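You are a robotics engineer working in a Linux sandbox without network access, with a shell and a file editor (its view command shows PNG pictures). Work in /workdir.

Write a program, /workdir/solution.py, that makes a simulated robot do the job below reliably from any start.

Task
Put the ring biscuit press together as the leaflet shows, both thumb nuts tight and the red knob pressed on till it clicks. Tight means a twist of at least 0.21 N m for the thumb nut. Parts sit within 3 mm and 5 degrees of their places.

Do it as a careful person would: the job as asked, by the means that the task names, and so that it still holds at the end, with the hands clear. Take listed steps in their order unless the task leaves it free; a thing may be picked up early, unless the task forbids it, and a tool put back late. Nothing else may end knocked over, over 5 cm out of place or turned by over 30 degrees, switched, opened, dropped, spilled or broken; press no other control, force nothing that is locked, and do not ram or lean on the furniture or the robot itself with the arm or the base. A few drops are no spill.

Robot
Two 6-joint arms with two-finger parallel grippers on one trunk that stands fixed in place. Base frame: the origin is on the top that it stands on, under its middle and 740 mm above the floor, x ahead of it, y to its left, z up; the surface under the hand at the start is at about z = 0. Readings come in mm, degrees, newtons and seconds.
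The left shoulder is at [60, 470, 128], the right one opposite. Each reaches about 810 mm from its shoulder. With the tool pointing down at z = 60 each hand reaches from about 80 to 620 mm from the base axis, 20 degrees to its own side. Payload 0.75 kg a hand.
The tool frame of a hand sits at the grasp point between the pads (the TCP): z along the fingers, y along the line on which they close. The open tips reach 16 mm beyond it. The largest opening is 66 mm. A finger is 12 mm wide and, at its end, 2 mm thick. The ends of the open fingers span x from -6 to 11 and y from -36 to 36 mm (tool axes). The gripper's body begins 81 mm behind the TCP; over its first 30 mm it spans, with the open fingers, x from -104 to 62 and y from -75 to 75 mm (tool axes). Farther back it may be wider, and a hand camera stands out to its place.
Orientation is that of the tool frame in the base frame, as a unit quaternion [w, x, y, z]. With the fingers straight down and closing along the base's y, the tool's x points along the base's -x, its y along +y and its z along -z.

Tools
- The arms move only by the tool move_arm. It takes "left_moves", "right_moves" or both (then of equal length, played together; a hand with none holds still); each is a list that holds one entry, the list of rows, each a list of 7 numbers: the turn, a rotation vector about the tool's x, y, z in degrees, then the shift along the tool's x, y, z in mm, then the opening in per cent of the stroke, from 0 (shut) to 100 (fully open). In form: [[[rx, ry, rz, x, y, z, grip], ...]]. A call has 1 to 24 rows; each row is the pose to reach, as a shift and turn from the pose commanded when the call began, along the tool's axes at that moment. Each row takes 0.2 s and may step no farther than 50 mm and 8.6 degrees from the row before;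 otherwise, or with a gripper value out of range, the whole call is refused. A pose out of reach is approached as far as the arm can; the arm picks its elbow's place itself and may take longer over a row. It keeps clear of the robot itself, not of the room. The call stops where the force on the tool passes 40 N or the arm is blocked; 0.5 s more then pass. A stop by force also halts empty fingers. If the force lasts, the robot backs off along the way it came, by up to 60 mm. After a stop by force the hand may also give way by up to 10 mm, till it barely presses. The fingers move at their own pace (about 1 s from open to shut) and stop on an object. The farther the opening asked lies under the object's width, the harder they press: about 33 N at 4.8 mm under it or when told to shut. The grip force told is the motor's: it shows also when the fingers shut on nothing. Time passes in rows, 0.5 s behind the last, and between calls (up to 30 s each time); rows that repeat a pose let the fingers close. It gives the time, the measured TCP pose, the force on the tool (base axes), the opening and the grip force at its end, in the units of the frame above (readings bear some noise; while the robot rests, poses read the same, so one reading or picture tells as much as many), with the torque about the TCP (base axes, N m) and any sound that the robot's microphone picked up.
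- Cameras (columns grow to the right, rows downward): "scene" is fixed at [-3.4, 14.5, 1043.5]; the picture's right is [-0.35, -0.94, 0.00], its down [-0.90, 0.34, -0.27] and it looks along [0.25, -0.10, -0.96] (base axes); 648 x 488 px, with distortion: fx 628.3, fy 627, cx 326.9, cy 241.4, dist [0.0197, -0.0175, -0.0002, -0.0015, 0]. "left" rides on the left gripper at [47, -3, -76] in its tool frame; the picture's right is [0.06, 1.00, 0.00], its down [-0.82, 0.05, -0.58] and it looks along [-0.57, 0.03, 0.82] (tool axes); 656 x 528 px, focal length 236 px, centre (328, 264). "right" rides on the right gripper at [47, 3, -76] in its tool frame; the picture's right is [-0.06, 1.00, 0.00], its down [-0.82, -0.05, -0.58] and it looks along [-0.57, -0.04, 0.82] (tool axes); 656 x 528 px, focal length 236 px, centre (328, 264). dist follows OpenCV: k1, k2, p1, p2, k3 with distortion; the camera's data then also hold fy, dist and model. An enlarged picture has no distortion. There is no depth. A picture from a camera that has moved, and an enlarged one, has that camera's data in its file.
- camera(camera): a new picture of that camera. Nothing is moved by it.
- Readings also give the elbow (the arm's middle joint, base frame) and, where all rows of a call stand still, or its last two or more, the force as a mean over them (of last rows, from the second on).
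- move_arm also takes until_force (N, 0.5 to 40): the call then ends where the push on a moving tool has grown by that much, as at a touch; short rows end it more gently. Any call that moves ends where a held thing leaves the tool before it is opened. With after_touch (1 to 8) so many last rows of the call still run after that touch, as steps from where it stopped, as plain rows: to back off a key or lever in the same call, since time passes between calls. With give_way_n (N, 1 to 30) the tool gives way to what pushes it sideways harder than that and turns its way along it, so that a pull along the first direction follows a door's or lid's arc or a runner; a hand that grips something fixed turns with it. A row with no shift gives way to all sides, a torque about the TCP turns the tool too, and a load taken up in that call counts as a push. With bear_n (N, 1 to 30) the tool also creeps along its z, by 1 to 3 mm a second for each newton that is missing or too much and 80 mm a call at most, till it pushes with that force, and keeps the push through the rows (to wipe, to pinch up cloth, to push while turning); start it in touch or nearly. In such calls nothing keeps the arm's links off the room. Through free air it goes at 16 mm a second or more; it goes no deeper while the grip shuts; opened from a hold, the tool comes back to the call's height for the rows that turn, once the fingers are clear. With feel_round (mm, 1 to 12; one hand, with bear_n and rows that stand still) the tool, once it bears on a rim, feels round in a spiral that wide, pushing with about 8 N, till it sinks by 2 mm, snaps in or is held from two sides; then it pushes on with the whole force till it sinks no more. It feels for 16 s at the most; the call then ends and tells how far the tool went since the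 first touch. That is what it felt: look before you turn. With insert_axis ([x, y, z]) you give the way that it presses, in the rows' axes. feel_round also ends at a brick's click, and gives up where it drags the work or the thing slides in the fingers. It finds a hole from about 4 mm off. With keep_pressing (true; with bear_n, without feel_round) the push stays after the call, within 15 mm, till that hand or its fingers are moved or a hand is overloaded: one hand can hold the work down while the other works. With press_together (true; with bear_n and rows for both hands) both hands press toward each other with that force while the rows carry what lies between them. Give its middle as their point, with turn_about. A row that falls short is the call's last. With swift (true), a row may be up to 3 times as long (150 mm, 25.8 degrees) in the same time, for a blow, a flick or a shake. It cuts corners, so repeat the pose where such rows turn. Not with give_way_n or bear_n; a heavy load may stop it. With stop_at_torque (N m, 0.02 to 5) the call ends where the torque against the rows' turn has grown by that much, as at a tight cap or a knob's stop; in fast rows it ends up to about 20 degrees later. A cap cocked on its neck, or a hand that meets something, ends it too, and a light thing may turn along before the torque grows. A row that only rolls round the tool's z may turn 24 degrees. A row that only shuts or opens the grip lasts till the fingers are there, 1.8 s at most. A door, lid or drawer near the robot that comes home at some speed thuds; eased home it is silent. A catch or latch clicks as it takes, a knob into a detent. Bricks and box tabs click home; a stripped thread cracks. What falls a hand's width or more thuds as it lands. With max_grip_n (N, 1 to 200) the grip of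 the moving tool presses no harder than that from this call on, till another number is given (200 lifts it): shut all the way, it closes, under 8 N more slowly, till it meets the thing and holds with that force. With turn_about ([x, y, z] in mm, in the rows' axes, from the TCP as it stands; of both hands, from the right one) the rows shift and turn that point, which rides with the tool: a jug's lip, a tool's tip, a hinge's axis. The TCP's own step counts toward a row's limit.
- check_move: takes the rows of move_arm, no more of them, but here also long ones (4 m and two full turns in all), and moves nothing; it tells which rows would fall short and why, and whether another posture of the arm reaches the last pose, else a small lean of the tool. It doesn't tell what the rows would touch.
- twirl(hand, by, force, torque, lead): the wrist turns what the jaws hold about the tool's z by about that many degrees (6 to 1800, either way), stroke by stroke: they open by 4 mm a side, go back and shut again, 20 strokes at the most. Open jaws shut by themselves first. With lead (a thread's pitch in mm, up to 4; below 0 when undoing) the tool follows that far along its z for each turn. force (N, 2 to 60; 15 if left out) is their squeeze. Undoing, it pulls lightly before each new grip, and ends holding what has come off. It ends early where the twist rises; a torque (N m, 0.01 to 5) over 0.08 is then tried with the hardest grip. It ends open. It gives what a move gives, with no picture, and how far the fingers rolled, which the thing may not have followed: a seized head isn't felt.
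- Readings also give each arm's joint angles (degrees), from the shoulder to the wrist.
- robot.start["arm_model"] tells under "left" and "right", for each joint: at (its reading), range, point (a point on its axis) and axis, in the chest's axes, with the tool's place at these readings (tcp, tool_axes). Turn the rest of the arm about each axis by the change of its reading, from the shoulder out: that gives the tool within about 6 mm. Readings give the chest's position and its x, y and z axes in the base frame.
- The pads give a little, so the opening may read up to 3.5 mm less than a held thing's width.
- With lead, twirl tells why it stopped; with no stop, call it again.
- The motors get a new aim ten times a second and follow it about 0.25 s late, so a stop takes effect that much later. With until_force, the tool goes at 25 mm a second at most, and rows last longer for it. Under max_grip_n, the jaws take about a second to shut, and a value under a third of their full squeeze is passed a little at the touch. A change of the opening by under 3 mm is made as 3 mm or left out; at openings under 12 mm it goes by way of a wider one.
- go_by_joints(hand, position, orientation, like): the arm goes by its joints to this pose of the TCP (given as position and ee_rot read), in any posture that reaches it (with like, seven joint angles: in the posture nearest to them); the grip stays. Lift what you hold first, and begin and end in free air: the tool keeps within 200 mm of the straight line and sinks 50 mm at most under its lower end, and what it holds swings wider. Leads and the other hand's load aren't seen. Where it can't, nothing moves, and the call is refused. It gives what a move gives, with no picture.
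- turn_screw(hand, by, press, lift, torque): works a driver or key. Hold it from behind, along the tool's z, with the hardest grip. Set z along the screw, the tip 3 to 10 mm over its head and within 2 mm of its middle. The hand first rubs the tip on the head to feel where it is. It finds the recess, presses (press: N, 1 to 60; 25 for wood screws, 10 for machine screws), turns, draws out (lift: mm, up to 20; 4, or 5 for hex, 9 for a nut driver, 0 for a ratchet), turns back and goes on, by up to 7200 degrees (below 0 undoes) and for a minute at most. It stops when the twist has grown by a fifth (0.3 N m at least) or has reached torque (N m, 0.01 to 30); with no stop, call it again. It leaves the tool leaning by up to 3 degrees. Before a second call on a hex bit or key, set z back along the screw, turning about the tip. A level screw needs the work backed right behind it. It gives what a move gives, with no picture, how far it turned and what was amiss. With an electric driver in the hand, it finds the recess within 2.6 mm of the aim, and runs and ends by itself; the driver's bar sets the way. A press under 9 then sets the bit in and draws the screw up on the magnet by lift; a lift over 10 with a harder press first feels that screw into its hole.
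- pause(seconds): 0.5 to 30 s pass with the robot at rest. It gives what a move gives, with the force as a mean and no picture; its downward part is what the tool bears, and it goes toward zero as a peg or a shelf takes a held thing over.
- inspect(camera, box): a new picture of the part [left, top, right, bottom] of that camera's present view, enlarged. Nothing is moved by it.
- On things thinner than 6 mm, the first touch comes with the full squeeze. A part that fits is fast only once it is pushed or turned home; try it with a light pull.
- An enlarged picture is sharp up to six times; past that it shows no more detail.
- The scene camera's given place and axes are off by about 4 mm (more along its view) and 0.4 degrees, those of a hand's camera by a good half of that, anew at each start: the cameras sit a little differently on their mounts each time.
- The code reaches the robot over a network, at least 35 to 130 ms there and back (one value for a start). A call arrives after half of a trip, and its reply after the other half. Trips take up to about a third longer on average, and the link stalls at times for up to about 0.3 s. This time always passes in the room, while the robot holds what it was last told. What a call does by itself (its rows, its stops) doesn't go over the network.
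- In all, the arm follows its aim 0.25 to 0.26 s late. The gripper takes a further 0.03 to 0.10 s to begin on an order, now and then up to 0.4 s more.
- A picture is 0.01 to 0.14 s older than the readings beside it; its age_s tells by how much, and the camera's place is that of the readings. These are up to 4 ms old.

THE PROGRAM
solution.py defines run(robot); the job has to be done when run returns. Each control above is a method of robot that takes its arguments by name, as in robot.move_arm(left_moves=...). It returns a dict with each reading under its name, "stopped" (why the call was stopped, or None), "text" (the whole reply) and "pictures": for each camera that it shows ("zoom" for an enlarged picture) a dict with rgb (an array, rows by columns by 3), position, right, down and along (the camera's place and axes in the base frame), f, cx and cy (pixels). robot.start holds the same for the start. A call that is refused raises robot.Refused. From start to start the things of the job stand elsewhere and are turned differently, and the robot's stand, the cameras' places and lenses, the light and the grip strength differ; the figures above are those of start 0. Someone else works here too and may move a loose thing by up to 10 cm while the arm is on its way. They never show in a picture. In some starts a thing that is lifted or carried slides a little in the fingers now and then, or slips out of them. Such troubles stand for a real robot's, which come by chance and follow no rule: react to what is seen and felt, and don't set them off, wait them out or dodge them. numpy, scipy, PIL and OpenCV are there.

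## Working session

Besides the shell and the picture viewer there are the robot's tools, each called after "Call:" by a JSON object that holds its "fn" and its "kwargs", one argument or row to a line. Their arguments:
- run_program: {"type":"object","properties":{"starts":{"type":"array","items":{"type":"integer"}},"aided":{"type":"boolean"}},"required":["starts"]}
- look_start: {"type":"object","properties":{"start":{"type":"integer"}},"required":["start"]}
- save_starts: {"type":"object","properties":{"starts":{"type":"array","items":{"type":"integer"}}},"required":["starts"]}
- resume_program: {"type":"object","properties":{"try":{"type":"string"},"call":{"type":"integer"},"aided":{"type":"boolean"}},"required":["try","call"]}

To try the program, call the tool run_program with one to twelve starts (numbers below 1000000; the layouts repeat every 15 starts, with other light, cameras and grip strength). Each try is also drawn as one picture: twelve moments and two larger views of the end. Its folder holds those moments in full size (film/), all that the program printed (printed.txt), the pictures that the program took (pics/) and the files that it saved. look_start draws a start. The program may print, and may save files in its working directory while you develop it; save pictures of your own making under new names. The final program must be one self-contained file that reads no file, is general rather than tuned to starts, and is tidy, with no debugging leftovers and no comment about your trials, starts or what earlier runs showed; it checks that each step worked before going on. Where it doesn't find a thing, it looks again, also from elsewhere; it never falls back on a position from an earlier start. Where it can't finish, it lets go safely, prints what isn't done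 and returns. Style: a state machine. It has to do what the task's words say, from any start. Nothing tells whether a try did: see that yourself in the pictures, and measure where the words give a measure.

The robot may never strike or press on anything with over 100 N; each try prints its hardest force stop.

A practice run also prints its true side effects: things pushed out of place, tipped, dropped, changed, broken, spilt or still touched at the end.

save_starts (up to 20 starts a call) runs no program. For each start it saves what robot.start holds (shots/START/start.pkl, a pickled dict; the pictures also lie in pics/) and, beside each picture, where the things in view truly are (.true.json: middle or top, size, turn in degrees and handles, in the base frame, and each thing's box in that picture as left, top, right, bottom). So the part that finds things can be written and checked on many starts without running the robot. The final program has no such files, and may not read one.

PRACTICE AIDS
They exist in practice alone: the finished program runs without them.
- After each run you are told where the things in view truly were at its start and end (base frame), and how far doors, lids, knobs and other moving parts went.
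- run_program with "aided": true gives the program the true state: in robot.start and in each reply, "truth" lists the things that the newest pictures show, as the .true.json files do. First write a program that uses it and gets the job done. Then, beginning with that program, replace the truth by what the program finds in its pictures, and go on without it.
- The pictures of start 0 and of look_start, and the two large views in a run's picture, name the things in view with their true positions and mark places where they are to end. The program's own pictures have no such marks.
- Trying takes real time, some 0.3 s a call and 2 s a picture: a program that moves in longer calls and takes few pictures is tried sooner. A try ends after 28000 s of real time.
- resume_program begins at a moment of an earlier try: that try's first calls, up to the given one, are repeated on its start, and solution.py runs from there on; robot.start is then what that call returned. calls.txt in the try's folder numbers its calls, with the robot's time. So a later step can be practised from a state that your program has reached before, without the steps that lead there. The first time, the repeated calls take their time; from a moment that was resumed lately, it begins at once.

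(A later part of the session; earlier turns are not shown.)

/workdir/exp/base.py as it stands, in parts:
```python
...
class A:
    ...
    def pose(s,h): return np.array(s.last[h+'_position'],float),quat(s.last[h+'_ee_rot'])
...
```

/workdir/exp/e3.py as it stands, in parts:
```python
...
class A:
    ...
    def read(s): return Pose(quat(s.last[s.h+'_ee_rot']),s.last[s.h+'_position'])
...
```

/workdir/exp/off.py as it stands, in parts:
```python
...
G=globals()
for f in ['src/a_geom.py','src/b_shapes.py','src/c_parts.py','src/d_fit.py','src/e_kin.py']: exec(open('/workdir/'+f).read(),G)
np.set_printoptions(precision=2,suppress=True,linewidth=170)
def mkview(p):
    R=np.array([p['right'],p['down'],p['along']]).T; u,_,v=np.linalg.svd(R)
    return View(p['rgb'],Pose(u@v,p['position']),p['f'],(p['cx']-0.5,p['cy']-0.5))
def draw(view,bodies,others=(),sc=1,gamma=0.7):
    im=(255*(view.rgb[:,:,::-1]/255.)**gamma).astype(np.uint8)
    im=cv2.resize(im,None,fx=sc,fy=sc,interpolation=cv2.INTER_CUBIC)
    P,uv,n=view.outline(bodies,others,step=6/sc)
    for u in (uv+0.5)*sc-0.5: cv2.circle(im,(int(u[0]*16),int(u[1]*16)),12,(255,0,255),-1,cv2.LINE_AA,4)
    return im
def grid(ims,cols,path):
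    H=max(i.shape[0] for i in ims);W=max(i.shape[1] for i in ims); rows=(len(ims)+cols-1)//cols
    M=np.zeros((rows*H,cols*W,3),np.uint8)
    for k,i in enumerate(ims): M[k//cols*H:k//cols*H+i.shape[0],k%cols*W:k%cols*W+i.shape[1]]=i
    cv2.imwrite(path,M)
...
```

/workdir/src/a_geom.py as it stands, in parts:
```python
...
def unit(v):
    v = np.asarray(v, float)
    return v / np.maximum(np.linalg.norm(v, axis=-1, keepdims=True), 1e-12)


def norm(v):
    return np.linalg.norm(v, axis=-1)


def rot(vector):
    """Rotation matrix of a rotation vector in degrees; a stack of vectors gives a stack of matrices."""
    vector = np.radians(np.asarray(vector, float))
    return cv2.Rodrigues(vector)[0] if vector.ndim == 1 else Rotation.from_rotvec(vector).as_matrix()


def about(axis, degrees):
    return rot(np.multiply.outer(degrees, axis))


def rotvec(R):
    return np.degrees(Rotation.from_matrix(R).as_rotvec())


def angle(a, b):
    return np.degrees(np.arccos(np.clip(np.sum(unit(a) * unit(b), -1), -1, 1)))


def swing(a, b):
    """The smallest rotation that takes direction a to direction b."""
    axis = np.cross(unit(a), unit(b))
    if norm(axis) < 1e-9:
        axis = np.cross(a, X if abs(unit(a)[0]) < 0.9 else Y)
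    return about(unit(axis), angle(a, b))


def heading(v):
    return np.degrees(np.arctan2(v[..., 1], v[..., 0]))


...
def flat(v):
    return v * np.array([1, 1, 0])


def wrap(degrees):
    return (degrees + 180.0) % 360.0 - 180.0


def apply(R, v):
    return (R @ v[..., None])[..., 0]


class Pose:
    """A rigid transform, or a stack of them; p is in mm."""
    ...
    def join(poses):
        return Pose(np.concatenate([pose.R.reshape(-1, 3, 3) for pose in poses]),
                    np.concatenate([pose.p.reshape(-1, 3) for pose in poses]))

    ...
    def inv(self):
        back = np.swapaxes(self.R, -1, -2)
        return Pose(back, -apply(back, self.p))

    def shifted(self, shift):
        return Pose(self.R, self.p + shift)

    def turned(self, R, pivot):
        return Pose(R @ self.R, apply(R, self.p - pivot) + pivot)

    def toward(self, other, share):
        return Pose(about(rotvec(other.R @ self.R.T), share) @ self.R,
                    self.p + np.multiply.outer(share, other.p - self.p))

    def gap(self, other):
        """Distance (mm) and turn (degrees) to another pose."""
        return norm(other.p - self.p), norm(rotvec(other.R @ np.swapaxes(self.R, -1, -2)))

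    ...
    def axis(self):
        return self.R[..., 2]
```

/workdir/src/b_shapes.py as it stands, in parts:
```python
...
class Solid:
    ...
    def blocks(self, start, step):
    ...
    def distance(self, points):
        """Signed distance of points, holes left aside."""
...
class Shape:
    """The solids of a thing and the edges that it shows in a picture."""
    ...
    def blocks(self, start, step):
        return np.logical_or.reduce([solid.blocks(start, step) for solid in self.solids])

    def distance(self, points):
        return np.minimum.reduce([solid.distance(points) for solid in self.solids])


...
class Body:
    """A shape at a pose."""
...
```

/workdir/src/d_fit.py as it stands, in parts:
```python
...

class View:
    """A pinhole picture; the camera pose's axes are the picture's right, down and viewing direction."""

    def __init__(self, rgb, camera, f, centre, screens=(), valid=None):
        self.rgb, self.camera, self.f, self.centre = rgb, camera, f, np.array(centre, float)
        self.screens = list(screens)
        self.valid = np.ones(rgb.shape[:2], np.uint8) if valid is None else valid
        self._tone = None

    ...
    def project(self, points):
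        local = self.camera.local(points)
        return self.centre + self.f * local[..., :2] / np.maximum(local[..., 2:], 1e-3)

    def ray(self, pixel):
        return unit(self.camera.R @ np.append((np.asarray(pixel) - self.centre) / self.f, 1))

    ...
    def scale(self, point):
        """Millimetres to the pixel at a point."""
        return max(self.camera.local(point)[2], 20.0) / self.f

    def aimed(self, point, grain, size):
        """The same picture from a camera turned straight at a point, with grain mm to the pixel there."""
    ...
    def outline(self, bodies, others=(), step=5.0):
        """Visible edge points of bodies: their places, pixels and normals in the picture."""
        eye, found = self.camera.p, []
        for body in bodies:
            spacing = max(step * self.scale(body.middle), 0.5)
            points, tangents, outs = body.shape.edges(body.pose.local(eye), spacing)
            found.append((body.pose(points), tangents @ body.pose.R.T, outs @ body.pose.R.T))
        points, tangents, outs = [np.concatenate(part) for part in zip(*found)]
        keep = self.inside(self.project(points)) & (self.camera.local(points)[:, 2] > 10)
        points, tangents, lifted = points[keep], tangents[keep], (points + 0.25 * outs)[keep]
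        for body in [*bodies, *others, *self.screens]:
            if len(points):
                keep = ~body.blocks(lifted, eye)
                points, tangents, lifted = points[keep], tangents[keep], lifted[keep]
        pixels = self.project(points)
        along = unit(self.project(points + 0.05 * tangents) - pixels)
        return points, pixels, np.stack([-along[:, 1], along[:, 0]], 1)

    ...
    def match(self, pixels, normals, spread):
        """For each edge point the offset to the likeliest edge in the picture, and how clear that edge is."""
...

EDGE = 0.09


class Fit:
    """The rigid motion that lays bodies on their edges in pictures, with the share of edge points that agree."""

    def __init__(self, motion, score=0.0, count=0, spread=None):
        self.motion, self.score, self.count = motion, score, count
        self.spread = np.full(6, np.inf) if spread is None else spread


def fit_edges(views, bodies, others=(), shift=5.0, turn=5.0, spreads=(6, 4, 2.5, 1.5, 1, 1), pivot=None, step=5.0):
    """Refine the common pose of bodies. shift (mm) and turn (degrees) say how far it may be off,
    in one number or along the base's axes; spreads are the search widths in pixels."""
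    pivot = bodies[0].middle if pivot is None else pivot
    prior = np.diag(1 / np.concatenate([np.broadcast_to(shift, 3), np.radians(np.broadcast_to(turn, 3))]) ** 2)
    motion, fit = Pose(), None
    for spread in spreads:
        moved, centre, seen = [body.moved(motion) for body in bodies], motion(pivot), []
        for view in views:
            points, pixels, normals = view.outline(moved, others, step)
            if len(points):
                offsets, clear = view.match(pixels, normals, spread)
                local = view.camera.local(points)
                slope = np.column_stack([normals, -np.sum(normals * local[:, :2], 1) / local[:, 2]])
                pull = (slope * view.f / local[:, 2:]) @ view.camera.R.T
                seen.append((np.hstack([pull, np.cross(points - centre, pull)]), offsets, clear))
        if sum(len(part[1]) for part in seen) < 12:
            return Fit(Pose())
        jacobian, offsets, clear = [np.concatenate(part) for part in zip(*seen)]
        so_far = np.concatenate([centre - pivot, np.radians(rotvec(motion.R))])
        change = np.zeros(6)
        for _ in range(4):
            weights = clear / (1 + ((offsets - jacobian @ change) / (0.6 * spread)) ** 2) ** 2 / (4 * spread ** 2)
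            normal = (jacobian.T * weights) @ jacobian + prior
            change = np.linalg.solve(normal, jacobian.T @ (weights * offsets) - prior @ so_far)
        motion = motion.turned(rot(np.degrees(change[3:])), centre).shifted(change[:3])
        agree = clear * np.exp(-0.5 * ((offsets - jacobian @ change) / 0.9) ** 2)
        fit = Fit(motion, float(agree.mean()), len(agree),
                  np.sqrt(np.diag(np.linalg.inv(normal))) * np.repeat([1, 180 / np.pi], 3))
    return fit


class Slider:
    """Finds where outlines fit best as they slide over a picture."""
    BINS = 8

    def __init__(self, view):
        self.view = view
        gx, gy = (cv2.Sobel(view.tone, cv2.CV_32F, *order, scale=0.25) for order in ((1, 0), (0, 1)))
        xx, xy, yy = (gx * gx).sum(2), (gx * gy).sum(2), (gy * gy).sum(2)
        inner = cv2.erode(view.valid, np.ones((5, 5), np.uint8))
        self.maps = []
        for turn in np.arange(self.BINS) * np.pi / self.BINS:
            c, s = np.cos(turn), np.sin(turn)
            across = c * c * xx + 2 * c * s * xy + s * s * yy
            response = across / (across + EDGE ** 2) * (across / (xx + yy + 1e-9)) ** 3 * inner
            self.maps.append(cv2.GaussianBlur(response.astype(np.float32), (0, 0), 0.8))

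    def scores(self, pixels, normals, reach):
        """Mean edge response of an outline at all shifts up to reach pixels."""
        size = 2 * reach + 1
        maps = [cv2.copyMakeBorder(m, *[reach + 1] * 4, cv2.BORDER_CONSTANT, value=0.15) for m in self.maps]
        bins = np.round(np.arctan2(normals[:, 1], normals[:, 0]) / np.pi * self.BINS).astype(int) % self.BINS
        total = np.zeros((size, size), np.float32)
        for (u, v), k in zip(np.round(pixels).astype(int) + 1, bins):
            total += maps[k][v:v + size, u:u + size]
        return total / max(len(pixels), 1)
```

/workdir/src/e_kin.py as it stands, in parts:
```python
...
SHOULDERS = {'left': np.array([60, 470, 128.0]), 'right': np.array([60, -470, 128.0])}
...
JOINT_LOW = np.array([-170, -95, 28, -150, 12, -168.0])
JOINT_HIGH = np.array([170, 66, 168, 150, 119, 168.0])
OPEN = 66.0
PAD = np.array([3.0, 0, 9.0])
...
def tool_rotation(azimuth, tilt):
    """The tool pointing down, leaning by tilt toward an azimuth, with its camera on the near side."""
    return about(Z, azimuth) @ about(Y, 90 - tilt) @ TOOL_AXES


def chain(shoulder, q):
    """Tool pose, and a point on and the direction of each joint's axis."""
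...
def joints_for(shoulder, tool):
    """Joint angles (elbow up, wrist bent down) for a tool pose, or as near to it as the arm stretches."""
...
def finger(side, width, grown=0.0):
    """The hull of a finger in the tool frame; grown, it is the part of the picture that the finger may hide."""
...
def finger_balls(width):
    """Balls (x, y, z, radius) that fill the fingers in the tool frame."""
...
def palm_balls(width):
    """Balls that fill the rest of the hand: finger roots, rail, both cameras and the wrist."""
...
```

```bash
cd /workdir; python - <<'E'
s=open('src/d_fit.py').read()
a=s.index('class Fit:'); b=s.index('class Slider:')
s=s[:a]+'''class Fit:
    """A rigid motion that lays bodies on their edges in pictures. The score is the share of edge points that agree;
    doubt is the covariance of the shift (mm) and turn (degrees) at the pivot."""

    def __init__(self, motion=Pose(), score=0.0, count=0, doubt=None, pivot=None):
        self.motion, self.score, self.count, self.doubt, self.pivot = motion, score, count, doubt, pivot


def refine(views, bodies, others=(), shift=5.0, turn=5.0, spreads=(6, 4, 2.5, 1.5, 1, 1), motion=Pose(), pivot=None):
    """Refine the common pose of bodies, beginning at a motion. shift (mm) and turn (degrees) say how far it may be
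    off, in one number or along the base's axes; spreads are the search widths in pixels."""
    pivot = bodies[0].middle if pivot is None else pivot
    prior = np.diag(1 / np.concatenate([np.broadcast_to(shift, 3), np.broadcast_to(turn, 3)]) ** 2)
    fit = Fit()
    for spread in spreads:
        moved, centre, seen = [body.moved(motion) for body in bodies], motion(pivot), []
        for view in views:
            points, pixels, normals = view.outline(moved, others)
            if len(points):
                offsets, clear = view.match(pixels, normals, spread)
                local = view.camera.local(points)
                slope = np.column_stack([normals, -np.sum(normals * local[:, :2], 1) / local[:, 2]])
                pull = (slope * view.f / local[:, 2:]) @ view.camera.R.T
                seen.append((np.hstack([pull, np.radians(np.cross(points - centre, pull))]), offsets, clear))
        if sum(len(part[1]) for part in seen) < 12:
            return Fit()
        jacobian, offsets, clear = [np.concatenate(part) for part in zip(*seen)]
        so_far, change = np.concatenate([centre - pivot, rotvec(motion.R)]), np.zeros(6)
        for _ in range(4):
            weights = clear / (1 + ((offsets - jacobian @ change) / (0.6 * spread)) ** 2) ** 2 / (4 * spread ** 2)
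            normal = (jacobian.T * weights) @ jacobian + prior
            change = np.linalg.solve(normal, jacobian.T @ (weights * offsets) - prior @ so_far)
        motion = motion.turned(rot(change[3:]), centre).shifted(change[:3])
        agree = clear * np.exp(-0.5 * ((offsets - jacobian @ change) / 0.9) ** 2)
        fit = Fit(motion, float(agree.mean()), len(agree), np.linalg.inv(normal), pivot)
    return fit


'''+s[b:]
a=s.index('    def scores(self')
s=s[:a]+'''    def best(self, bodies, others, reach):
        """The best mean edge response of bodies within reach pixels, and the motion that takes them there."""
        view = self.view
        _, pixels, normals = view.outline(bodies, others, step=4)
        if len(pixels) < 12:
            return 0.0, Pose()
        bins = np.round(heading(normals) / 180 * self.BINS).astype(int) % self.BINS
        size = 2 * reach + 1
        total = np.zeros((size, size), np.float32)
        for (u, v), k in zip(np.round(pixels).astype(int) + self.BORDER - reach, bins):
            total += self.maps[k][v:v + size, u:u + size]
        _, top, _, peak = cv2.minMaxLoc(total)
        seen = view.project(bodies[0].middle)
        turn = swing(view.ray(seen), view.ray(seen + peak - reach))
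        return top / len(pixels), Pose().turned(turn, view.camera.p)


def locate(views, bodies, others=(), shift=5.0, turn=5.0, reach=12.0, pivot=None):
    """Fit bodies that may be up to reach mm off: from where they are held to be and from a search in each picture."""
    pivot = bodies[0].middle if pivot is None else pivot
    starts = [Pose()]
    for view in views:
        grain = max(1.3 * view.scale(pivot), bodies[0].radius / 110, reach / 50)
        near = view.aimed(pivot, grain, int(2.6 * (bodies[0].radius + reach) / grain))
        slider, roll, sight = Slider(near), min(np.max(turn), 6.0), pivot - view.camera.p
        trials = [Pose().turned(about(unit(sight), k * roll), pivot).shifted(unit(sight) * depth * reach)
                  for k in (-1, -0.5, 0, 0.5, 1) for depth in (-0.4, 0, 0.4)]
        found = [(slider.best([body.moved(trial) for body in bodies], others, int(reach / grain)), trial)
                 for trial in trials]
        (_, slide), trial = max(found, key=lambda entry: entry[0][0])
        starts.append(refine([near], bodies, others, shift, turn, (3, 2, 1.5), slide @ trial, pivot).motion)
    fits = [refine(views, bodies, others, shift, turn, (5, 3, 2, 1.5, 1, 1), start, pivot) for start in starts]
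    return max(fits, key=lambda fit: fit.score * fit.count / (fit.count + 20))


'''
s=s.replace("    BINS = 8\n","    BINS, BORDER = 8, 64\n")
s=s.replace("            self.maps.append(cv2.GaussianBlur(response.astype(np.float32), (0, 0), 0.8))","            response = cv2.GaussianBlur(response.astype(np.float32), (0, 0), 0.8)\n            self.maps.append(cv2.copyMakeBorder(response, *[self.BORDER] * 4, cv2.BORDER_CONSTANT, value=0.1))")
s=s.replace("EDGE = 0.09\n\n\n","").replace("class View:","EDGE = 0.09\n\n\nclass View:")
s=s.replace("            if len(points):\n                keep = ~body.blocks(lifted, eye)\n                points, tangents, lifted = points[keep], tangents[keep], lifted[keep]","            keep = ~body.blocks(lifted, eye)\n            points, tangents, lifted = points[keep], tangents[keep], lifted[keep]")
open('src/d_fit.py','w').write(s)
E
cat > src/f_model.py <<'E'
class ArmModel:
    """Where the hand truly is for a reading. A Kalman filter learns, from pictures of the stand, the joints' offsets
    and sag, the arm's mounting, and a last twist that holds only near the posture where it was seen."""
    SPREAD = np.array([1.5] * 6 + [0.0, 0.5, 0.5, 1.0, 1.0, 0.0] + [4, 4, 2, 0.3, 0.3, 0.3] + [0.8] * 3 + [0.2] * 3)
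    SAG = np.array([0.0, 0.0, 0.0, 0.0, 0.0, 0.0])

    def __init__(self, shoulder):
        self.shoulder, self.seen_at = shoulder, None
        self.state = np.concatenate([np.zeros(6), self.SAG, np.zeros(12)])
        self.doubt = np.diag(self.SPREAD ** 2)

    def loads(self, q):
        """Gravity's torque at each joint, in units of its own."""
        tool, points, axes = chain(self.shoulder, q)
        masses = [(1, 0.8, (points[..., 1, :] + points[..., 2, :]) / 2),
                  (2, 0.8, (points[..., 2, :] + points[..., 3, :]) / 2), (5, 1.0, tool.p - 100 * tool.axis)]
        torques = sum(mass * np.sum(axes * np.cross(at[..., None, :] - points, -Z), -1) * (np.arange(6) <= last)
                      for last, mass, at in masses)
        return torques / [1, 800, 400, 100, 100, 100]

    def nearness(self, q):
        return 0.0 * q[..., 0] if self.seen_at is None else np.exp(-(norm(q - self.seen_at) / 50) ** 2)

    def true(self, q):
        offsets, sag, base, local = self.state.reshape(4, 6)
        tool = chain(self.shoulder, q + offsets + sag * self.loads(q))[0]
        tool = tool.turned(rot(base[3:]), self.shoulder).shifted(base[:3])
        twist = np.multiply.outer(self.nearness(q), local)
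        return Pose(rot(twist[..., 3:]) @ tool.R, tool.p + twist[..., :3])

    def joints(self, pose):
        """The readings at which the hand truly is at a pose."""
        q = wanted = joints_for(self.shoulder, pose)
        for _ in range(4):
            q = q + wrap(wanted - joints_for(self.shoulder, self.true(q)))
        return q

    def move_to(self, q):
        keep = np.concatenate([np.ones(18), np.full(6, min(self.nearness(q), 0.95))])
        self.state[18:] *= self.nearness(q)
        self.doubt = self.doubt * np.outer(keep, keep) + np.diag(self.SPREAD ** 2 * (1 - keep ** 2))
        self.seen_at = q

    def slopes(self, q, pivot):
        """How a point that rides with the hand shifts and turns with each of the model's numbers."""
        def turns(axes, origins):
            return np.hstack([np.radians(np.cross(axes, pivot - origins)), axes])

        tool, points, axes = chain(self.shoulder, q)
        joints, shifts = turns(axes, points), np.eye(3, 6)
        return np.vstack([joints, joints * self.loads(q)[:, None], shifts, turns(np.eye(3), self.shoulder),
                          shifts, turns(np.eye(3), tool.p)]).T

    def expected(self, q, point):
        """How far off (mm) a thing at a point may appear from the hand."""
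        slopes = self.slopes(q, point)[:3]
        return float(np.sqrt(np.trace(slopes @ self.doubt @ slopes.T)))

    def learn(self, q, fit):
        """Take in the fit of something whose place is known, seen from the hand at the readings q."""
        self.move_to(q)
        wanted = fit.motion.inv() @ self.true(q)
        slopes = self.slopes(q, fit.pivot)
        gain = self.doubt @ slopes.T @ np.linalg.inv(slopes @ self.doubt @ slopes.T + fit.doubt)
        before = self.state.copy()
        for _ in range(3):
            missing = wanted @ self.true(q).inv()
            error = np.concatenate([missing(fit.pivot) - fit.pivot, rotvec(missing.R)])
            self.state = before + gain @ (error + slopes @ (self.state - before))
        self.doubt = self.doubt - gain @ slopes @ self.doubt


E
sed -i "s#'src/e_kin.py'\]#'src/e_kin.py','src/f_model.py']#" exp/off.py
cat > /tmp/t.py <<'E'
exec(open('/workdir/exp/off.py').read())
import time
MOUNT={'left':Pose(rot([-28.10,-26.43,83.63]),[47.2,-3,-75.5]),'right':Pose(rot([-26.86,-28.54,90.21]),[47.2,2.85,-75.15])}
ims=[]
for s in(10,2):
    L=pickle.load(open(f'runs/005_start{s}/log.pkl','rb'))
    t=[t for t in json.load(open(f'shots/{s}/pics/000_scene.true.json'))['things'] if 'stand' in t['name']][0]
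    stand=Body('stand',Pose(about(Z,t['yaw']),[*t['centre'][:2],0]))
    for h in('left','right'):
        M=ArmModel(SHOULDERS[h])
        for p in L:
            if p['name'][:2]!='s'+h[0]: continue
            v=mkview(p); q=joints_for(SHOULDERS[h],v.camera@MOUNT[h].inv()); T=M.true(q); v.camera=T@MOUNT[h]
            v.screens=[Body('f',T,finger(sd,66,1.5)) for sd in(1,-1)]
            e=M.expected(q,stand.middle); t0=time.time()
            f=locate([v],[stand],shift=max(e,5),turn=4,reach=3*e+5)
            m=f.motion.inv()@T
            print(s,p['name'],'exp %.1f score %.2f n %d'%(e,f.score,f.count),m.p-T.p,rotvec(f.motion.R),'sd',np.sqrt(np.diag(f.doubt)),'%.1fs'%(time.time()-t0))
            if f.score>0.3: M.learn(q,f)
            v.camera=M.true(q)@MOUNT[h]
            if p['name'][2] in '047': ims.append(draw(v,[stand]))
        print(M.state.reshape(4,6))
grid(ims[:6],3,'view/a.png')
E
python /tmp/t.py
```

```text
10 sl0 exp 29.3 score 0.65 n 665 [ 1.34  2.08 -1.63] [-1.96 -0.95  1.86] sd [0.26 0.36 0.55 0.13 0.11 0.12] 0.8s
10 sl1 exp 2.6 score 0.68 n 692 [ 0.24 -0.32  0.73] [-0.11  0.02  0.01] sd [0.2  0.28 0.39 0.12 0.1  0.1 ] 0.6s
10 sl2 exp 1.4 score 0.70 n 732 [-0.25 -0.16 -0.63] [0.1  0.07 0.02] sd [0.17 0.24 0.32 0.11 0.09 0.08] 0.6s
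10 sl3 exp 3.3 score 0.70 n 737 [ 1.5  -0.11  0.27] [ 0.07 -0.19 -0.25] sd [0.26 0.14 0.32 0.08 0.13 0.14] 0.7s
10 sl4 exp 2.8 score 0.74 n 621 [-0.7   0.54  0.45] [-0.03  0.27  0.17] sd [0.1  0.3  0.35 0.15 0.06 0.09] 0.7s
10 sl5 exp 1.2 score 0.68 n 711 [ 0.38  0.12 -0.25] [-0.02 -0.09  0.02] sd [0.19 0.27 0.41 0.14 0.11 0.1 ] 0.7s
10 sl6 exp 1.1 score 0.69 n 699 [-0.93 -0.47  0.26] [0.17 0.06 0.14] sd [0.2  0.3  0.28 0.07 0.07 0.09] 0.6s
10 sl7 exp 0.6 score 0.70 n 774 [ 0.28  0.24 -0.35] [-0.08  0.04 -0.1 ] sd [0.16 0.21 0.22 0.09 0.08 0.08] 0.7s
10 sl8 exp 0.7 score 0.68 n 705 [ 0.28 -0.16  0.66] [-0.1  -0.18  0.02] sd [0.2  0.27 0.38 0.13 0.1  0.1 ] 0.7s
[[-0.01  0.21 -0.37  0.14  2.29  1.77]
 [ 0.    0.2  -0.29  0.22  0.06  0.  ]
 [ 3.13 -1.79 -1.09  0.12  0.12 -0.  ]
 [-0.12  0.04  0.1   0.    0.05 -0.01]]
10 sr0 exp 30.2 score 0.87 n 341 [-1.4  -5.16  4.29] [-1.61 -3.19  1.02] sd [0.26 0.6  0.8  0.4  0.13 0.15] 0.6s
10 sr1 exp 2.8 score 0.80 n 667 [-0.69 -0.88  1.06] [-0.12 -0.14 -0.02] sd [0.07 0.29 0.37 0.16 0.05 0.06] 0.6s
10 sr2 exp 1.5 score 0.78 n 655 [-0.58 -0.86 -0.16] [-0.15 -0.04 -0.04] sd [0.04 0.28 0.23 0.1  0.03 0.04] 0.6s
10 sr3 exp 3.1 score 0.83 n 392 [ 1.74 -0.81 -1.31] [ 0.07 -0.07 -0.09] sd [0.29 0.56 0.59 0.2  0.16 0.16] 0.4s
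10 sr4 exp 2.5 score 0.79 n 1013 [-1.69  1.43 -0.8 ] [-0.03  0.04  0.03] sd [0.07 0.13 0.24 0.08 0.05 0.04] 0.5s
10 sr5 exp 1.0 score 0.83 n 610 [ 0.24 -0.77  0.42] [-0.01 -0.08  0.01] sd [0.08 0.28 0.34 0.15 0.05 0.07] 0.5s
10 sr6 exp 1.1 score 0.77 n 423 [-0.41  0.36  0.66] [ 0.12  0.11 -0.1 ] sd [0.03 0.64 0.29 0.09 0.04 0.04] 0.5s
10 sr7 exp 0.6 score 0.80 n 725 [ 0.21 -0.58 -0.95] [-0.12 -0.02  0.1 ] sd [0.05 0.24 0.21 0.1  0.03 0.04] 0.6s
10 sr8 exp 0.7 score 0.83 n 608 [ 0.02 -0.21  0.49] [-0.06 -0.07 -0.01] sd [0.07 0.3  0.36 0.15 0.05 0.07] 0.6s
[[-0.93 -0.09 -0.12  3.23  0.97  0.88]
 [ 0.    0.36 -0.08  0.61  0.48  0.  ]
 [ 1.68 -4.87  2.37  0.27  0.03 -0.04]
 [-0.02 -0.28  0.29  0.    0.05 -0.  ]]
2 sl0 exp 30.1 score 0.74 n 633 [ 1.07 -0.15  2.38] [0.13 1.73 3.46] sd [0.2  0.34 0.46 0.13 0.08 0.1 ] 0.7s
2 sl1 exp 2.6 score 0.72 n 635 [-0.39  1.5  -3.04] [0.42 0.24 0.01] sd [0.17 0.32 0.38 0.13 0.08 0.09] 0.5s
2 sl2 exp 1.5 score 0.74 n 651 [ 0.15  1.25 -0.64] [ 0.12  0.23 -0.05] sd [0.21 0.37 0.32 0.12 0.07 0.08] 0.6s
2 sl3 exp 3.0 score 0.74 n 659 [-5.23 -0.93 -1.66] [ 0.02 -0.02  0.02] sd [0.28 0.18 0.33 0.09 0.14 0.08] 0.6s
2 sl4 exp 2.6 score 0.69 n 720 [ 3.89 -0.13 -0.05] [ 0.29 -0.22  0.12] sd [0.09 0.32 0.33 0.15 0.07 0.12] 0.6s
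2 sl5 exp 1.1 score 0.74 n 655 [-0.7   1.07 -1.07] [0.22 0.11 0.01] sd [0.16 0.31 0.33 0.13 0.07 0.08] 0.6s
2 sl6 exp 1.1 score 0.74 n 657 [ 0.46  0.63 -1.41] [0.18 0.21 0.07] sd [0.18 0.33 0.28 0.09 0.06 0.07] 0.6s
2 sl7 exp 0.6 score 0.71 n 688 [-0.54  0.18 -0.53] [ 0.05  0.01 -0.04] sd [0.19 0.34 0.28 0.12 0.07 0.08] 0.6s
2 sl8 exp 0.7 score 0.72 n 644 [-0.28  0.5   0.35] [ 0.13  0.01 -0.04] sd [0.17 0.32 0.35 0.13 0.08 0.08] 0.6s
[[-0.61  0.53  0.15  0.64 -1.48  2.95]
 [ 0.   -0.58  0.21  0.68  0.    0.  ]
 [ 1.35  4.55 -0.12 -0.18 -0.36 -0.02]
 [-0.2   0.54 -0.47 -0.13 -0.07 -0.01]]
2 sr0 exp 30.4 score 0.66 n 211 [-1.88 -4.68  4.68] [ 0.31 -0.94  1.51] sd [0.79 2.76 2.77 0.66 0.6  0.44] 0.6s
2 sr1 exp 4.4 score 0.64 n 586 [ 0.29  3.17 -2.6 ] [-0.18 -0.13 -0.04] sd [0.14 0.71 0.69 0.24 0.09 0.2 ] 0.7s
2 sr2 exp 2.0 score 0.58 n 638 [ 0.73  1.22 -0.63] [-0.06  0.   -0.14] sd [0.1  0.63 0.52 0.18 0.08 0.15] 0.6s
2 sr3 exp 4.1 score 0.51 n 152 [ 2.07 -0.26 -0.38] [ 0.09  0.24 -0.25] sd [0.93 2.24 1.63 0.93 0.49 0.76] 0.5s
2 sr4 exp 3.8 score 0.63 n 653 [-0.47 -2.54  1.14] [-0.13 -0.06 -0.07] sd [0.24 0.39 0.35 0.12 0.08 0.15] 0.5s
2 sr5 exp 1.6 score 0.64 n 582 [ 1.14  1.37 -2.32] [-0.22 -0.03 -0.07] sd [0.15 0.73 0.68 0.24 0.11 0.21] 0.5s
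2 sr6 exp 1.5 score 0.60 n 328 [-0.61 -3.09  0.93] [-0.21  0.05  0.2 ] sd [0.32 1.09 0.4  0.23 0.11 0.38] 0.5s
2 sr7 exp 1.0 score 0.53 n 547 [ 1.42  2.63 -3.09] [-0.19  0.05 -0.29] sd [0.17 0.74 0.48 0.19 0.13 0.19] 0.6s
2 sr8 exp 0.9 score 0.64 n 572 [ 0.93  0.52 -1.84] [-0.18 -0.05 -0.13] sd [0.15 0.76 0.7  0.25 0.1  0.22] 0.6s
[[-0.35 -0.55  0.4   0.27  0.87  1.16]
 [ 0.    0.03 -0.14 -0.1  -0.07  0.  ]
 [ 1.71  0.86 -0.26 -0.07  0.16 -0.01]
 [ 0.02  0.45 -0.29 -0.02 -0.01 -0.03]]
```

```bash
cd /workdir; sed -i 's/SPREAD = np.array(\[1.5\] \* 6 + /SPREAD = np.array([0.8] * 3 + [2.0] * 3 + /' src/f_model.py
cat >> src/c_parts.py <<'E'
class Kind:
    """How a part is handled. seat: the height of its bottom when in place. width: what the fingers span.
    holds: heights of the pads on it, or for a plate places along it, best first. gates: heights over the seat
    where it has to find a hole or a post. lean: the range of the tool's tilt from its axis when it is put in place.
    rests: tilts at which it may be put down. reversible: whether either end may be up."""

    def __init__(self, seat, width, holds, gates, lean=(0, 95), rests=(0,), reversible=False, plate=False):
        self.seat, self.width, self.holds, self.gates, self.lean = seat, width, holds, gates, lean
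        self.rests, self.reversible, self.plate = rests, reversible, plate


KINDS = {
    'dish': Kind(16, 50, (14, 17, 9), (4,), rests=(0, 90)),
    'yoke': Kind(72, 58, (0, -8, 8, -16, 16), (128, 107), lean=(-45, 45), reversible=True, plate=True),
    'cup': Kind(68, 56, (21, 18.5), (14,), rests=(0, 80)),
    'die': Kind(71.5, 11.6, (27, 24), (19.5,), rests=(0, 65)),
    'barrel': Kind(76, 40, (66, 55, 44, 76), (15,), reversible=True),
    'plunger': Kind(101.5, 10, (85, 100, 75), (62.5,), rests=(0, 84)),
    'sleeve': Kind(82, 18, (68, 55, 43), (118, 97), reversible=True),
    'bridge': Kind(167, 30, (0, -8, 8), (62.5, 33, 12), lean=(-45, 45), reversible=True, plate=True),
    'nut': Kind(195, 27.6, (12, 14, 10), (5,), lean=(0, 65), rests=(0, 90)),
    'knob': Kind(215, 42, (21, 19), (14.5,), rests=(0, 66, 80, 90)),
}
LEAFLET_ORDER = [('dish', 0), ('yoke', 0), ('cup', 0), ('die', 0), ('barrel', 0), ('plunger', 0), ('sleeve', -1),
                 ('sleeve', 1), ('bridge', 0), ('nut', -1), ('nut', 1), ('knob', 0)]


E
cat > src/g_arm.py <<'E'
# ---------------------------------------------------------------- driving an arm

class Trouble(Exception):
    """A step did not go as planned."""


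def quaternion_matrix(q):
    return Rotation.from_quat([q[1], q[2], q[3], q[0]]).as_matrix()


def camera_pose(picture):
    u, _, v = np.linalg.svd(np.array([picture['right'], picture['down'], picture['along']]).T)
    return Pose(u @ v, picture['position'])


class Arm:
    """One arm, moved by where the hand truly is. Each joint rests off its command by a sag and, against the way
    that it came, by its friction; both are learnt from the readings and added to the commands."""
    PLAY = np.array([0.12, 0.72, 0.5, 0.15, 0.3, 0.1])

    def __init__(self, rig, side, start):
        self.rig, self.side, self.shoulder = rig, side, SHOULDERS[side]
        self.model = ArmModel(self.shoulder)
        self.note(start)
        self.sent, self.opening, self.held = self.read, OPEN, None
        self.mount = self.told_mount = self.read.inv() @ camera_pose(start['pictures'][side])
        self.pictures = 1
        self.lag = np.stack([np.zeros(6), self.PLAY], 1)
        self.lag_doubt = np.array([np.diag([0.4 ** 2, (0.3 * play) ** 2]) for play in self.PLAY])

    def note(self, reply):
        side = self.side
        self.read = Pose(quaternion_matrix(reply[side + '_ee_rot']), reply[side + '_position'])
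        self.q, self.width = joints_for(self.shoulder, self.read), reply[side + '_grip_width']
        self.force, self.torque = np.array(reply[side + '_force']), np.array(reply[side + '_ft_torque'])

    def note_camera(self, camera):
        """The arm creeps at rest, so its newest reading is the place of its camera."""
        self.pictures += 1
        self.told_mount = self.told_mount.toward(self.read.inv() @ camera, 1 / self.pictures)
        self.q = joints_for(self.shoulder, camera @ self.told_mount.inv())

    @property
    def pose(self):
        return self.model.true(self.q)

    @property
    def load(self):
        return self.held.moved(self.pose)

    def send(self, commands, openings=None, **options):
        """Play commanded poses; tells why they stopped, if they did."""
        openings = np.broadcast_to(self.opening if openings is None else openings, len(commands))
        for first in range(0, len(commands), 24):
            part = commands[first:first + 24]
            steps, grips = self.sent.inv() @ part, np.clip(openings[first:first + 24] / OPEN * 100, 0, 100)
            rows = np.column_stack([rotvec(steps.R), steps.p, grips]).tolist()
            reply = self.rig.call('move_arm', **{self.side + '_moves': [rows]}, **options)
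            self.sent, self.opening = part[-1], openings[first + len(part) - 1]
            if reply['stopped']:
                self.sent = self.read
                return reply['stopped']
        return None

    def commands(self, q):
        """The commands that take the joints through the readings q, and the ways that they go at the end."""
        padded = np.vstack([self.q, self.q, q, q[-1]])
        ways = np.clip((padded[3:] - padded[:-3]) / 0.1, -1, 1)
        return chain(self.shoulder, q + self.lag[:, 0] + self.lag[:, 1] * ways)[0], ways[-1]

    def follow(self, rows, free=True, hold=1, opening=None, **options):
        """Go through true poses, one to a row. Only a move in free air teaches the joints' lag."""
        q, before = self.model.joints(rows), self.q
        commands, ways = self.commands(q)
        stopped = self.send(Pose.join([commands] + [commands[-1]] * hold), opening, **options)
        if free and not stopped:
            self.learn_lag(ways, norm(self.q - before))
        return stopped

    def learn_lag(self, ways, travel):
        behind = joints_for(self.shoulder, self.sent) - self.q
        self.lag_doubt[:, 0, 0] += 0.1 ** 2 + min(0.01 * travel, 0.3) ** 2
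        for j in np.flatnonzero(np.abs(ways) > 0.9):
            slope = np.array([1, ways[j]])
            gain = self.lag_doubt[j] @ slope / (slope @ self.lag_doubt[j] @ slope + 0.1 ** 2)
            self.lag[j] += gain * np.clip(behind[j] - slope @ self.lag[j], -1, 1)
            self.lag_doubt[j] -= np.outer(gain, slope @ self.lag_doubt[j])

    def travel(self, path, pace=32.0, **options):
        """Follow a finely stepped path at up to pace mm to the row, easing in and out."""
        shifts, turns = path[:-1].gap(path[1:])
        joints = np.abs(np.diff(joints_for(self.shoulder, path), axis=0)).max(1)
        effort = np.cumsum([0, *np.maximum.reduce([shifts / pace, turns / 6, joints / 8])])
        count = int(effort[-1]) + 1
        speeds = np.ones(count) if count < 4 else np.array([0.5, *np.ones(count - 1), 0.6, 0.25])
        places = np.interp(np.cumsum(speeds) / speeds.sum() * effort[-1], effort, np.arange(len(path)))
        rows = [path[i].toward(path[i + 1], place - i) for place in places for i in [min(int(place), len(path) - 2)]]
        return self.follow(Pose.join(rows), **options)

    def line(self, pose, pace=12.0, **options):
        return self.travel(straight(self.pose, pose), pace, **options)

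    def settle(self, pose, within=1.0, tries=3):
        for _ in range(tries):
            if norm(self.pose(PAD) - pose(PAD)) < within:
                break
            self.line(pose)

    def grip(self, opening, **options):
        """Open or shut the fingers with the joints at ease."""
        return self.send(self.commands(self.q[None])[0], opening, **options)


def straight(start, end):
    shift, turn = start.gap(end)
    return start.toward(end, np.linspace(0, 1, int(max(shift / 8, turn / 2)) + 2))


E
cat > src/h_plan.py <<'E'
# ---------------------------------------------------------------- what is in the way

ROOM_SIDE = 568.0


def arm_balls(shoulder, tools, width, held=None):
    """Centres (for each pose), radii and wanted margins of the balls that fill an arm and what it holds."""
    hand = np.vstack([finger_balls(width), palm_balls(width)] + ([] if held is None else [filling(held)]))
    joints = chain(shoulder, joints_for(shoulder, tools))[1]
    shares = np.linspace(0.15, 1, 6)[:, None]
    links = [joints[:, i, None] + (joints[:, i + 1, None] - joints[:, i, None]) * shares for i in (1, 2)]
    radii = np.concatenate([hand[:, 3], [42] * 5 + [52] + [38] * 6])
    margins = np.concatenate([np.interp(hand[:, 2], [-70, 5], [8, 1.5]), [15] * 12])
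    return np.concatenate([tools(hand[:, :3])] + links, 1), radii, margins


def filling(body):
    """Balls that roughly fill a body."""
    balls = []
    for solid in body.shape.solids:
        half = np.array([*np.broadcast_to(solid.size, 2), (solid.high - solid.low) / 2])
        radius = max(half.min(), 4.0)
        steps = [np.linspace(-h, h, int(2 * h / radius / 1.5) + 1 + (h > 0)) for h in np.maximum(half - radius, 0)]
        grid = np.stack(np.meshgrid(*steps), -1).reshape(-1, 3)
        if solid.round:
            grid[:, :2] *= np.minimum(1, max(half[0] - radius, 0) / (norm(grid[:, :2]) + 1e-6))[:, None]
        centres = body.pose(grid + [*solid.centre, solid.low + half[2]])
        balls.append(np.column_stack([centres, np.full(len(grid), radius)]))
    return np.vstack(balls)


class World:
    """The stand, the parts in place on it, the loose parts and the other things on the table."""

    def __init__(self):
        post = Shape().turned([(0, 0), (60, 0), (60, 330), (0, 330)])
        foot = Shape().turned([(0, 0), (105, 0), (105, 25), (70, 25), (70, 150), (0, 150)])
        self.robot = [Body('post', Pose(), post)] + [Body('foot', Pose(p=flat(p)), foot) for p in SHOULDERS.values()]
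        self.stand, self.placed, self.loose, self.others = None, {}, [], []

    @property
    def press(self):
        return [self.stand, *self.placed.values()] if self.stand else []

    @property
    def bodies(self):
        return self.press + self.loose + self.others

    def distances(self, centres, skip=(), balls=None):
        """How far each point is from the table, the walls, the things and, if given, a set of balls."""
        found = np.minimum(centres[..., 2], ROOM_SIDE - np.abs(centres[..., 1]))
        for body in self.bodies + self.robot:
            near = norm(centres - body.middle) < body.radius + 80
            if near.any() and not any(body is other for other in skip):
                found[near] = np.minimum(found[near], body.distance(centres[near]))
        return found if balls is None else np.minimum(found, ball_distances(centres, balls))

    def slack(self, arm, tools, width, skip=(), balls=None):
        """For each pose the least clearance of the arm, as a share of the margin that is wanted."""
        centres, radii, margins = arm_balls(arm.shoulder, tools, width)
        return ((self.distances(centres, skip, balls) - radii) / margins).min(1)

    def support(self, point):
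        boards = [body for body in self.others if body.kind == 'board']
        return 8.0 if any(board.distance(flat(point) + 4 * Z) < 0 for board in boards) else 0.0

    def free_spots(self, skip=()):
        """Bare places on the table, with the room that each has."""
        spots = np.array([(x, y, 4.0) for x in range(110, 470, 20) for y in range(-380, 381, 20)])
        room = np.min([body.distance(spots) for body in self.bodies + self.robot
                       if not any(body is other for other in skip)], 0)
        return flat(spots), room


def ball_distances(points, balls):
    centres, radii = balls
    squares = np.sum(points ** 2, -1)[..., None] - 2 * points @ centres.T + np.sum(centres ** 2, -1)
    return (np.sqrt(np.maximum(squares, 0)) - radii).min(-1)


def space_of(arm, tools=None):
    """The balls of an arm where it is, or at poses that it is to take, grown for safety."""
    centres, radii, _ = arm_balls(arm.shoulder, Pose.join([arm.pose if tools is None else tools]), OPEN)
    wanted = np.flatnonzero((radii > 8) | (np.arange(len(radii)) < 8))
    return centres[:, wanted].reshape(-1, 3), np.tile(radii[wanted] + 10, len(centres))


def posture_cost(arm, tools):
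    """How awkward each pose is for the arm; infinite where it is out of reach."""
    q = arm.model.joints(tools)
    cost = (np.maximum(55 - q[..., 2], 0) / 20) ** 2 + (np.maximum(q[..., 2] - 145, 0) / 25) ** 2
    cost += (np.maximum(35 - q[..., 4], 0) / 20) ** 2 + (np.maximum(q[..., 4] - 105, 0) / 15) ** 2
    cost += (q[..., 3] / 110) ** 2 + (q[..., 5] / 150) ** 4
    return np.where(np.all((q > JOINT_LOW) & (q < JOINT_HIGH), -1), cost, np.inf)


def crowding(slack):
    return np.where(slack > 0.3, 2 * np.maximum(1.5 - slack, 0) ** 2, np.inf)


def cheapest(costs, extra, limit=np.inf, tries=40):
    """The index and total of the least cost, where extra(index) adds a part that is slow to work out."""
    best, least = None, limit
    for index in np.argsort(costs)[:tries]:
        if costs[index] >= least:
            break
        total = costs[index] + extra(index)
        if total < least:
            best, least = index, total
    return best, (np.inf if best is None else least)


# ---------------------------------------------------------------- routes

def by_joints(arm, start, end):
    first, last = joints_for(arm.shoulder, start), joints_for(arm.shoulder, end)
    shares = np.linspace(0, 1, int(np.abs(last - first).max() / 1.5) + 2)
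    return chain(arm.shoulder, first + np.outer(shares, last - first))[0]


def route(world, arm, goal, skip=(), margin=14.0):
    """A clear path to a pose: straight out of the start, by the joints, and straight into the goal."""
    start, other = arm.pose, space_of(arm.rig.other(arm))
    width = max(arm.width, arm.opening)

    def survey(tools):
        centres, radii, _ = arm_balls(arm.shoulder, tools, width, arm.held)
        return centres, world.distances(centres, skip, other) - radii

    end_centres, end_room = survey(Pose.join([start, goal]))

    def clear(path):
        q = joints_for(arm.shoulder, path)
        low, high = np.minimum(JOINT_LOW, q[[0, -1]].min(0)) - 4, np.maximum(JOINT_HIGH, q[[0, -1]].max(0)) + 4
        if np.any((q < low) | (q > high)) or np.abs(np.diff(q, axis=0)).max() > 20:
            return False
        centres, room = survey(path[::2])
        wanted = (end_room[:, None] - 1.5 + 0.12 * norm(centres - end_centres[:, None])).min(0)
        return np.all(room >= np.minimum(wanted, margin))

    def exits(pose):
        back = unit(flat(-pose.axis) + 1e-3 * flat(arm.shoulder - pose.p))
        shifts = [0 * Z, 40 * Z, 90 * Z, 160 * Z, -60 * pose.axis, -130 * pose.axis, 70 * back, 130 * back + 30 * Z]
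        ends = [pose.shifted(shift) for shift in shifts]
        return [end for end in ends if np.isfinite(posture_cost(arm, end)) and clear(straight(pose, end))] or [pose]

    def length(*poses):
        return sum(norm(a.p - b.p) for a, b in zip(poses, poses[1:]))

    pairs = sorted(((a, b) for a in exits(start) for b in exits(goal)), key=lambda pair: length(start, *pair, goal))
    random = np.random.default_rng(0)
    trials = [[a, b] for a, b in pairs]
    for k in range(240):
        a, b = pairs[random.integers(len(pairs))]
        middle = (joints_for(arm.shoulder, a) + joints_for(arm.shoulder, b)) / 2
        middle += [0, -12, 0, 0, 0, 0] + random.normal(size=6) * np.array([8, 8, 10, 15, 15, 20]) * (1 + k / 100)
        trials.append([a, chain(arm.shoulder, np.clip(middle, JOINT_LOW, JOINT_HIGH))[0], b])
    for stops in trials:
        legs = [by_joints(arm, a, b) for a, b in zip(stops, stops[1:])]
        if all(clear(leg) for leg in legs):
            return Pose.join([straight(start, stops[0]), *legs, straight(stops[-1], goal)])
    raise Trouble('no clear way for the %s arm' % arm.side)


# ---------------------------------------------------------------- grips

APPROACH, HOVER = 50.0, 9.0
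TURNS = np.arange(0, 360, 15.0)


def holds_of(name):
    """Ways to hold a part: the tool's pose in the part's frame, its lean from the part's axis, and a cost."""
    kind = KINDS[name]
    leans = np.arange(-45, 46, 7.5) if kind.plate else np.arange(-172.5, 180, 7.5)
    for rank, place in enumerate(kind.holds):
        for lean in leans:
            R = tool_rotation(0, lean)
            if kind.plate:
                point = [place, 0, 1.6 + (finger_balls(0)[:8, :3] - PAD).dot(-R[2]).max() + 1.5]
                cost = (place / 14) ** 2 + (lean / 40) ** 2
            else:
                point, cost = [0, 0, place], 0.4 * rank + ((abs(lean) - 33) / 45) ** 2
            yield Pose(R, point - R @ PAD), lean, cost


def spun(body):
    """The poses in which a part looks the same as it does now."""
    kind, pose = KINDS[body.kind], body.pose
    if not kind.plate:
        pose = Pose(about(Z, heading(pose.axis)) @ about(Y, angle(pose.axis, Z)), pose.p)
    poses = [pose]
    if kind.reversible:
        poses.append(pose @ Pose().turned(about(Y, 180), body.centre))
    return Pose.join([each @ Pose(about(Z, TURNS[::12] if kind.plate else TURNS)) for each in poses])


class Goal:
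    """Poses, with their costs, in which a part may be let go, and how far above them it comes in."""

    def __init__(self, poses, costs, rise, lean=(-180, 180), fall=0.0):
        self.poses, self.costs, self.lean, self.fall = poses, np.broadcast_to(costs, len(poses)), lean, fall
        self.heights = np.linspace(0, rise, int(rise / (5 if fall else 20)) + 2)


class Grip:
    """A plan: the tool's pose at the pick, the part's pose in the tool, and where the part goes."""

    def __init__(self, arm, pick, in_hand, target, fall, cost):
        self.arm, self.pick, self.in_hand, self.target, self.fall, self.cost = arm, pick, in_hand, target, fall, cost


def gape(name, spare):
    return min(KINDS[name].width + spare, OPEN)


def put_costs(arm, goal, hold):
    tools = goal.poses @ hold
    return goal.costs + sum(posture_cost(arm, tools.shifted(Z * h)) for h in goal.heights[[0, -1]]) / 2


def put_crowding(world, arm, part, goal, tool, balls=None):
    """The cost of what is near the hand as it lowers a part, lets go and leaves; and how far the part has to fall."""
    width = gape(part.kind, 9)
    costs = crowding(world.slack(arm, tool.shifted(np.outer(goal.heights, Z)), width, [part], balls))
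    totals = np.maximum.accumulate(costs[::-1])[::-1] + goal.heights / 10
    totals[goal.heights > goal.fall] = np.inf
    lowest = np.argmin(totals)
    leaving = tool.shifted(Z * goal.heights[lowest] - np.outer([15, 30], tool.axis))
    if not goal.fall and np.isfinite(totals[lowest]):
        totals[lowest] += crowding(world.slack(arm, leaving, width, [part], balls)).max() / 2
    return totals[lowest], goal.heights[lowest]


def plan_grip(world, arms, part, goal, shunned=()):
    """The best way for one of the arms to take a part and bring it to a goal, or None."""
    kind, poses, options = KINDS[part.kind], spun(part), []
    bare = part.at(Pose())
    for hold, lean, cost in holds_of(part.kind):
        palm, fingers = palm_balls(kind.width), finger_balls(kind.width + 3)
        if not goal.lean[0] <= lean <= goal.lean[1] or np.min(bare.distance(hold(palm[:, :3])) - palm[:, 3]) < 5 \
                or np.min(bare.distance(hold(fingers[:, :3])) - fingers[:, 3]) < 0:
            continue
        picks = poses @ hold
        for arm in arms:
            pick_costs = sum(posture_cost(arm, picks.shifted(shift)) for shift in
                             (0 * Z, -APPROACH * picks.axis, APPROACH * Z)) / 3 + 3 * picks.R[:, 2, 1] ** 2
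            pick_costs[picks.axis[:, 2] > -0.2] = np.inf
            for failed in shunned:
                pick_costs += 3 * (picks.gap(failed)[1] < 25)
            if np.isfinite(pick_costs.min()):
                puts = put_costs(arm, goal, hold)
                options.append((cost + pick_costs.min() + puts.min(), cost, arm, hold, pick_costs, puts))
    best = None
    for floor, cost, arm, hold, pick_costs, puts in sorted(options, key=lambda option: option[0]):
        limit = best.cost if best else np.inf
        if floor >= limit:
            break

        def near_pick(i):
            tool = poses[i] @ hold
            shifts = np.vstack([np.outer([0, 15, 30, APPROACH], -tool.axis), np.outer([20, APPROACH], Z)])
            return crowding(world.slack(arm, tool.shifted(shifts), gape(part.kind, 20), [part])).max()

        def near_put(j):
            return put_crowding(world, arm, part, goal, goal.poses[j] @ hold)

        i, picking = cheapest(pick_costs, near_pick, limit - cost - puts.min())
        j, putting = cheapest(puts, lambda j: near_put(j)[0], limit - cost - picking)
        if j is not None:
            best = Grip(arm, poses[i] @ hold, hold.inv(), goal.poses[j], near_put(j)[1], cost + picking + putting)
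    return best


def plan_look(world, arm, point, distance, cost_of, balls=None, skip=()):
    """A pose from which the hand's camera sees a point beside the fingers; cost_of rates the lines of sight."""
    sight = about(Y, -13) @ Z
    turns, tilts, spans = [part.ravel() for part in np.meshgrid(TURNS, np.arange(-15, 76, 10.0), [1, 1.25])]
    R = tool_rotation(turns, tilts)
    tools = Pose(R, point - apply(R, arm.mount.p + np.outer(spans * distance, sight)))
    costs = posture_cost(arm, tools) + cost_of(R @ sight) + 2 * (spans - 1) + norm(tools.p - arm.pose.p) / 600

    def near(i):
        return crowding(world.slack(arm, tools[i:i + 1], OPEN, skip, balls) / 2.5)[0] \
            + 20 * (world.distances(tools[i](PAD[None]), skip)[0] < 35)

    index, _ = cheapest(costs, near, tries=200)
    if index is None:
        raise Trouble('no place to look from')
    return tools[index]


E
```

```text
(no output)
```

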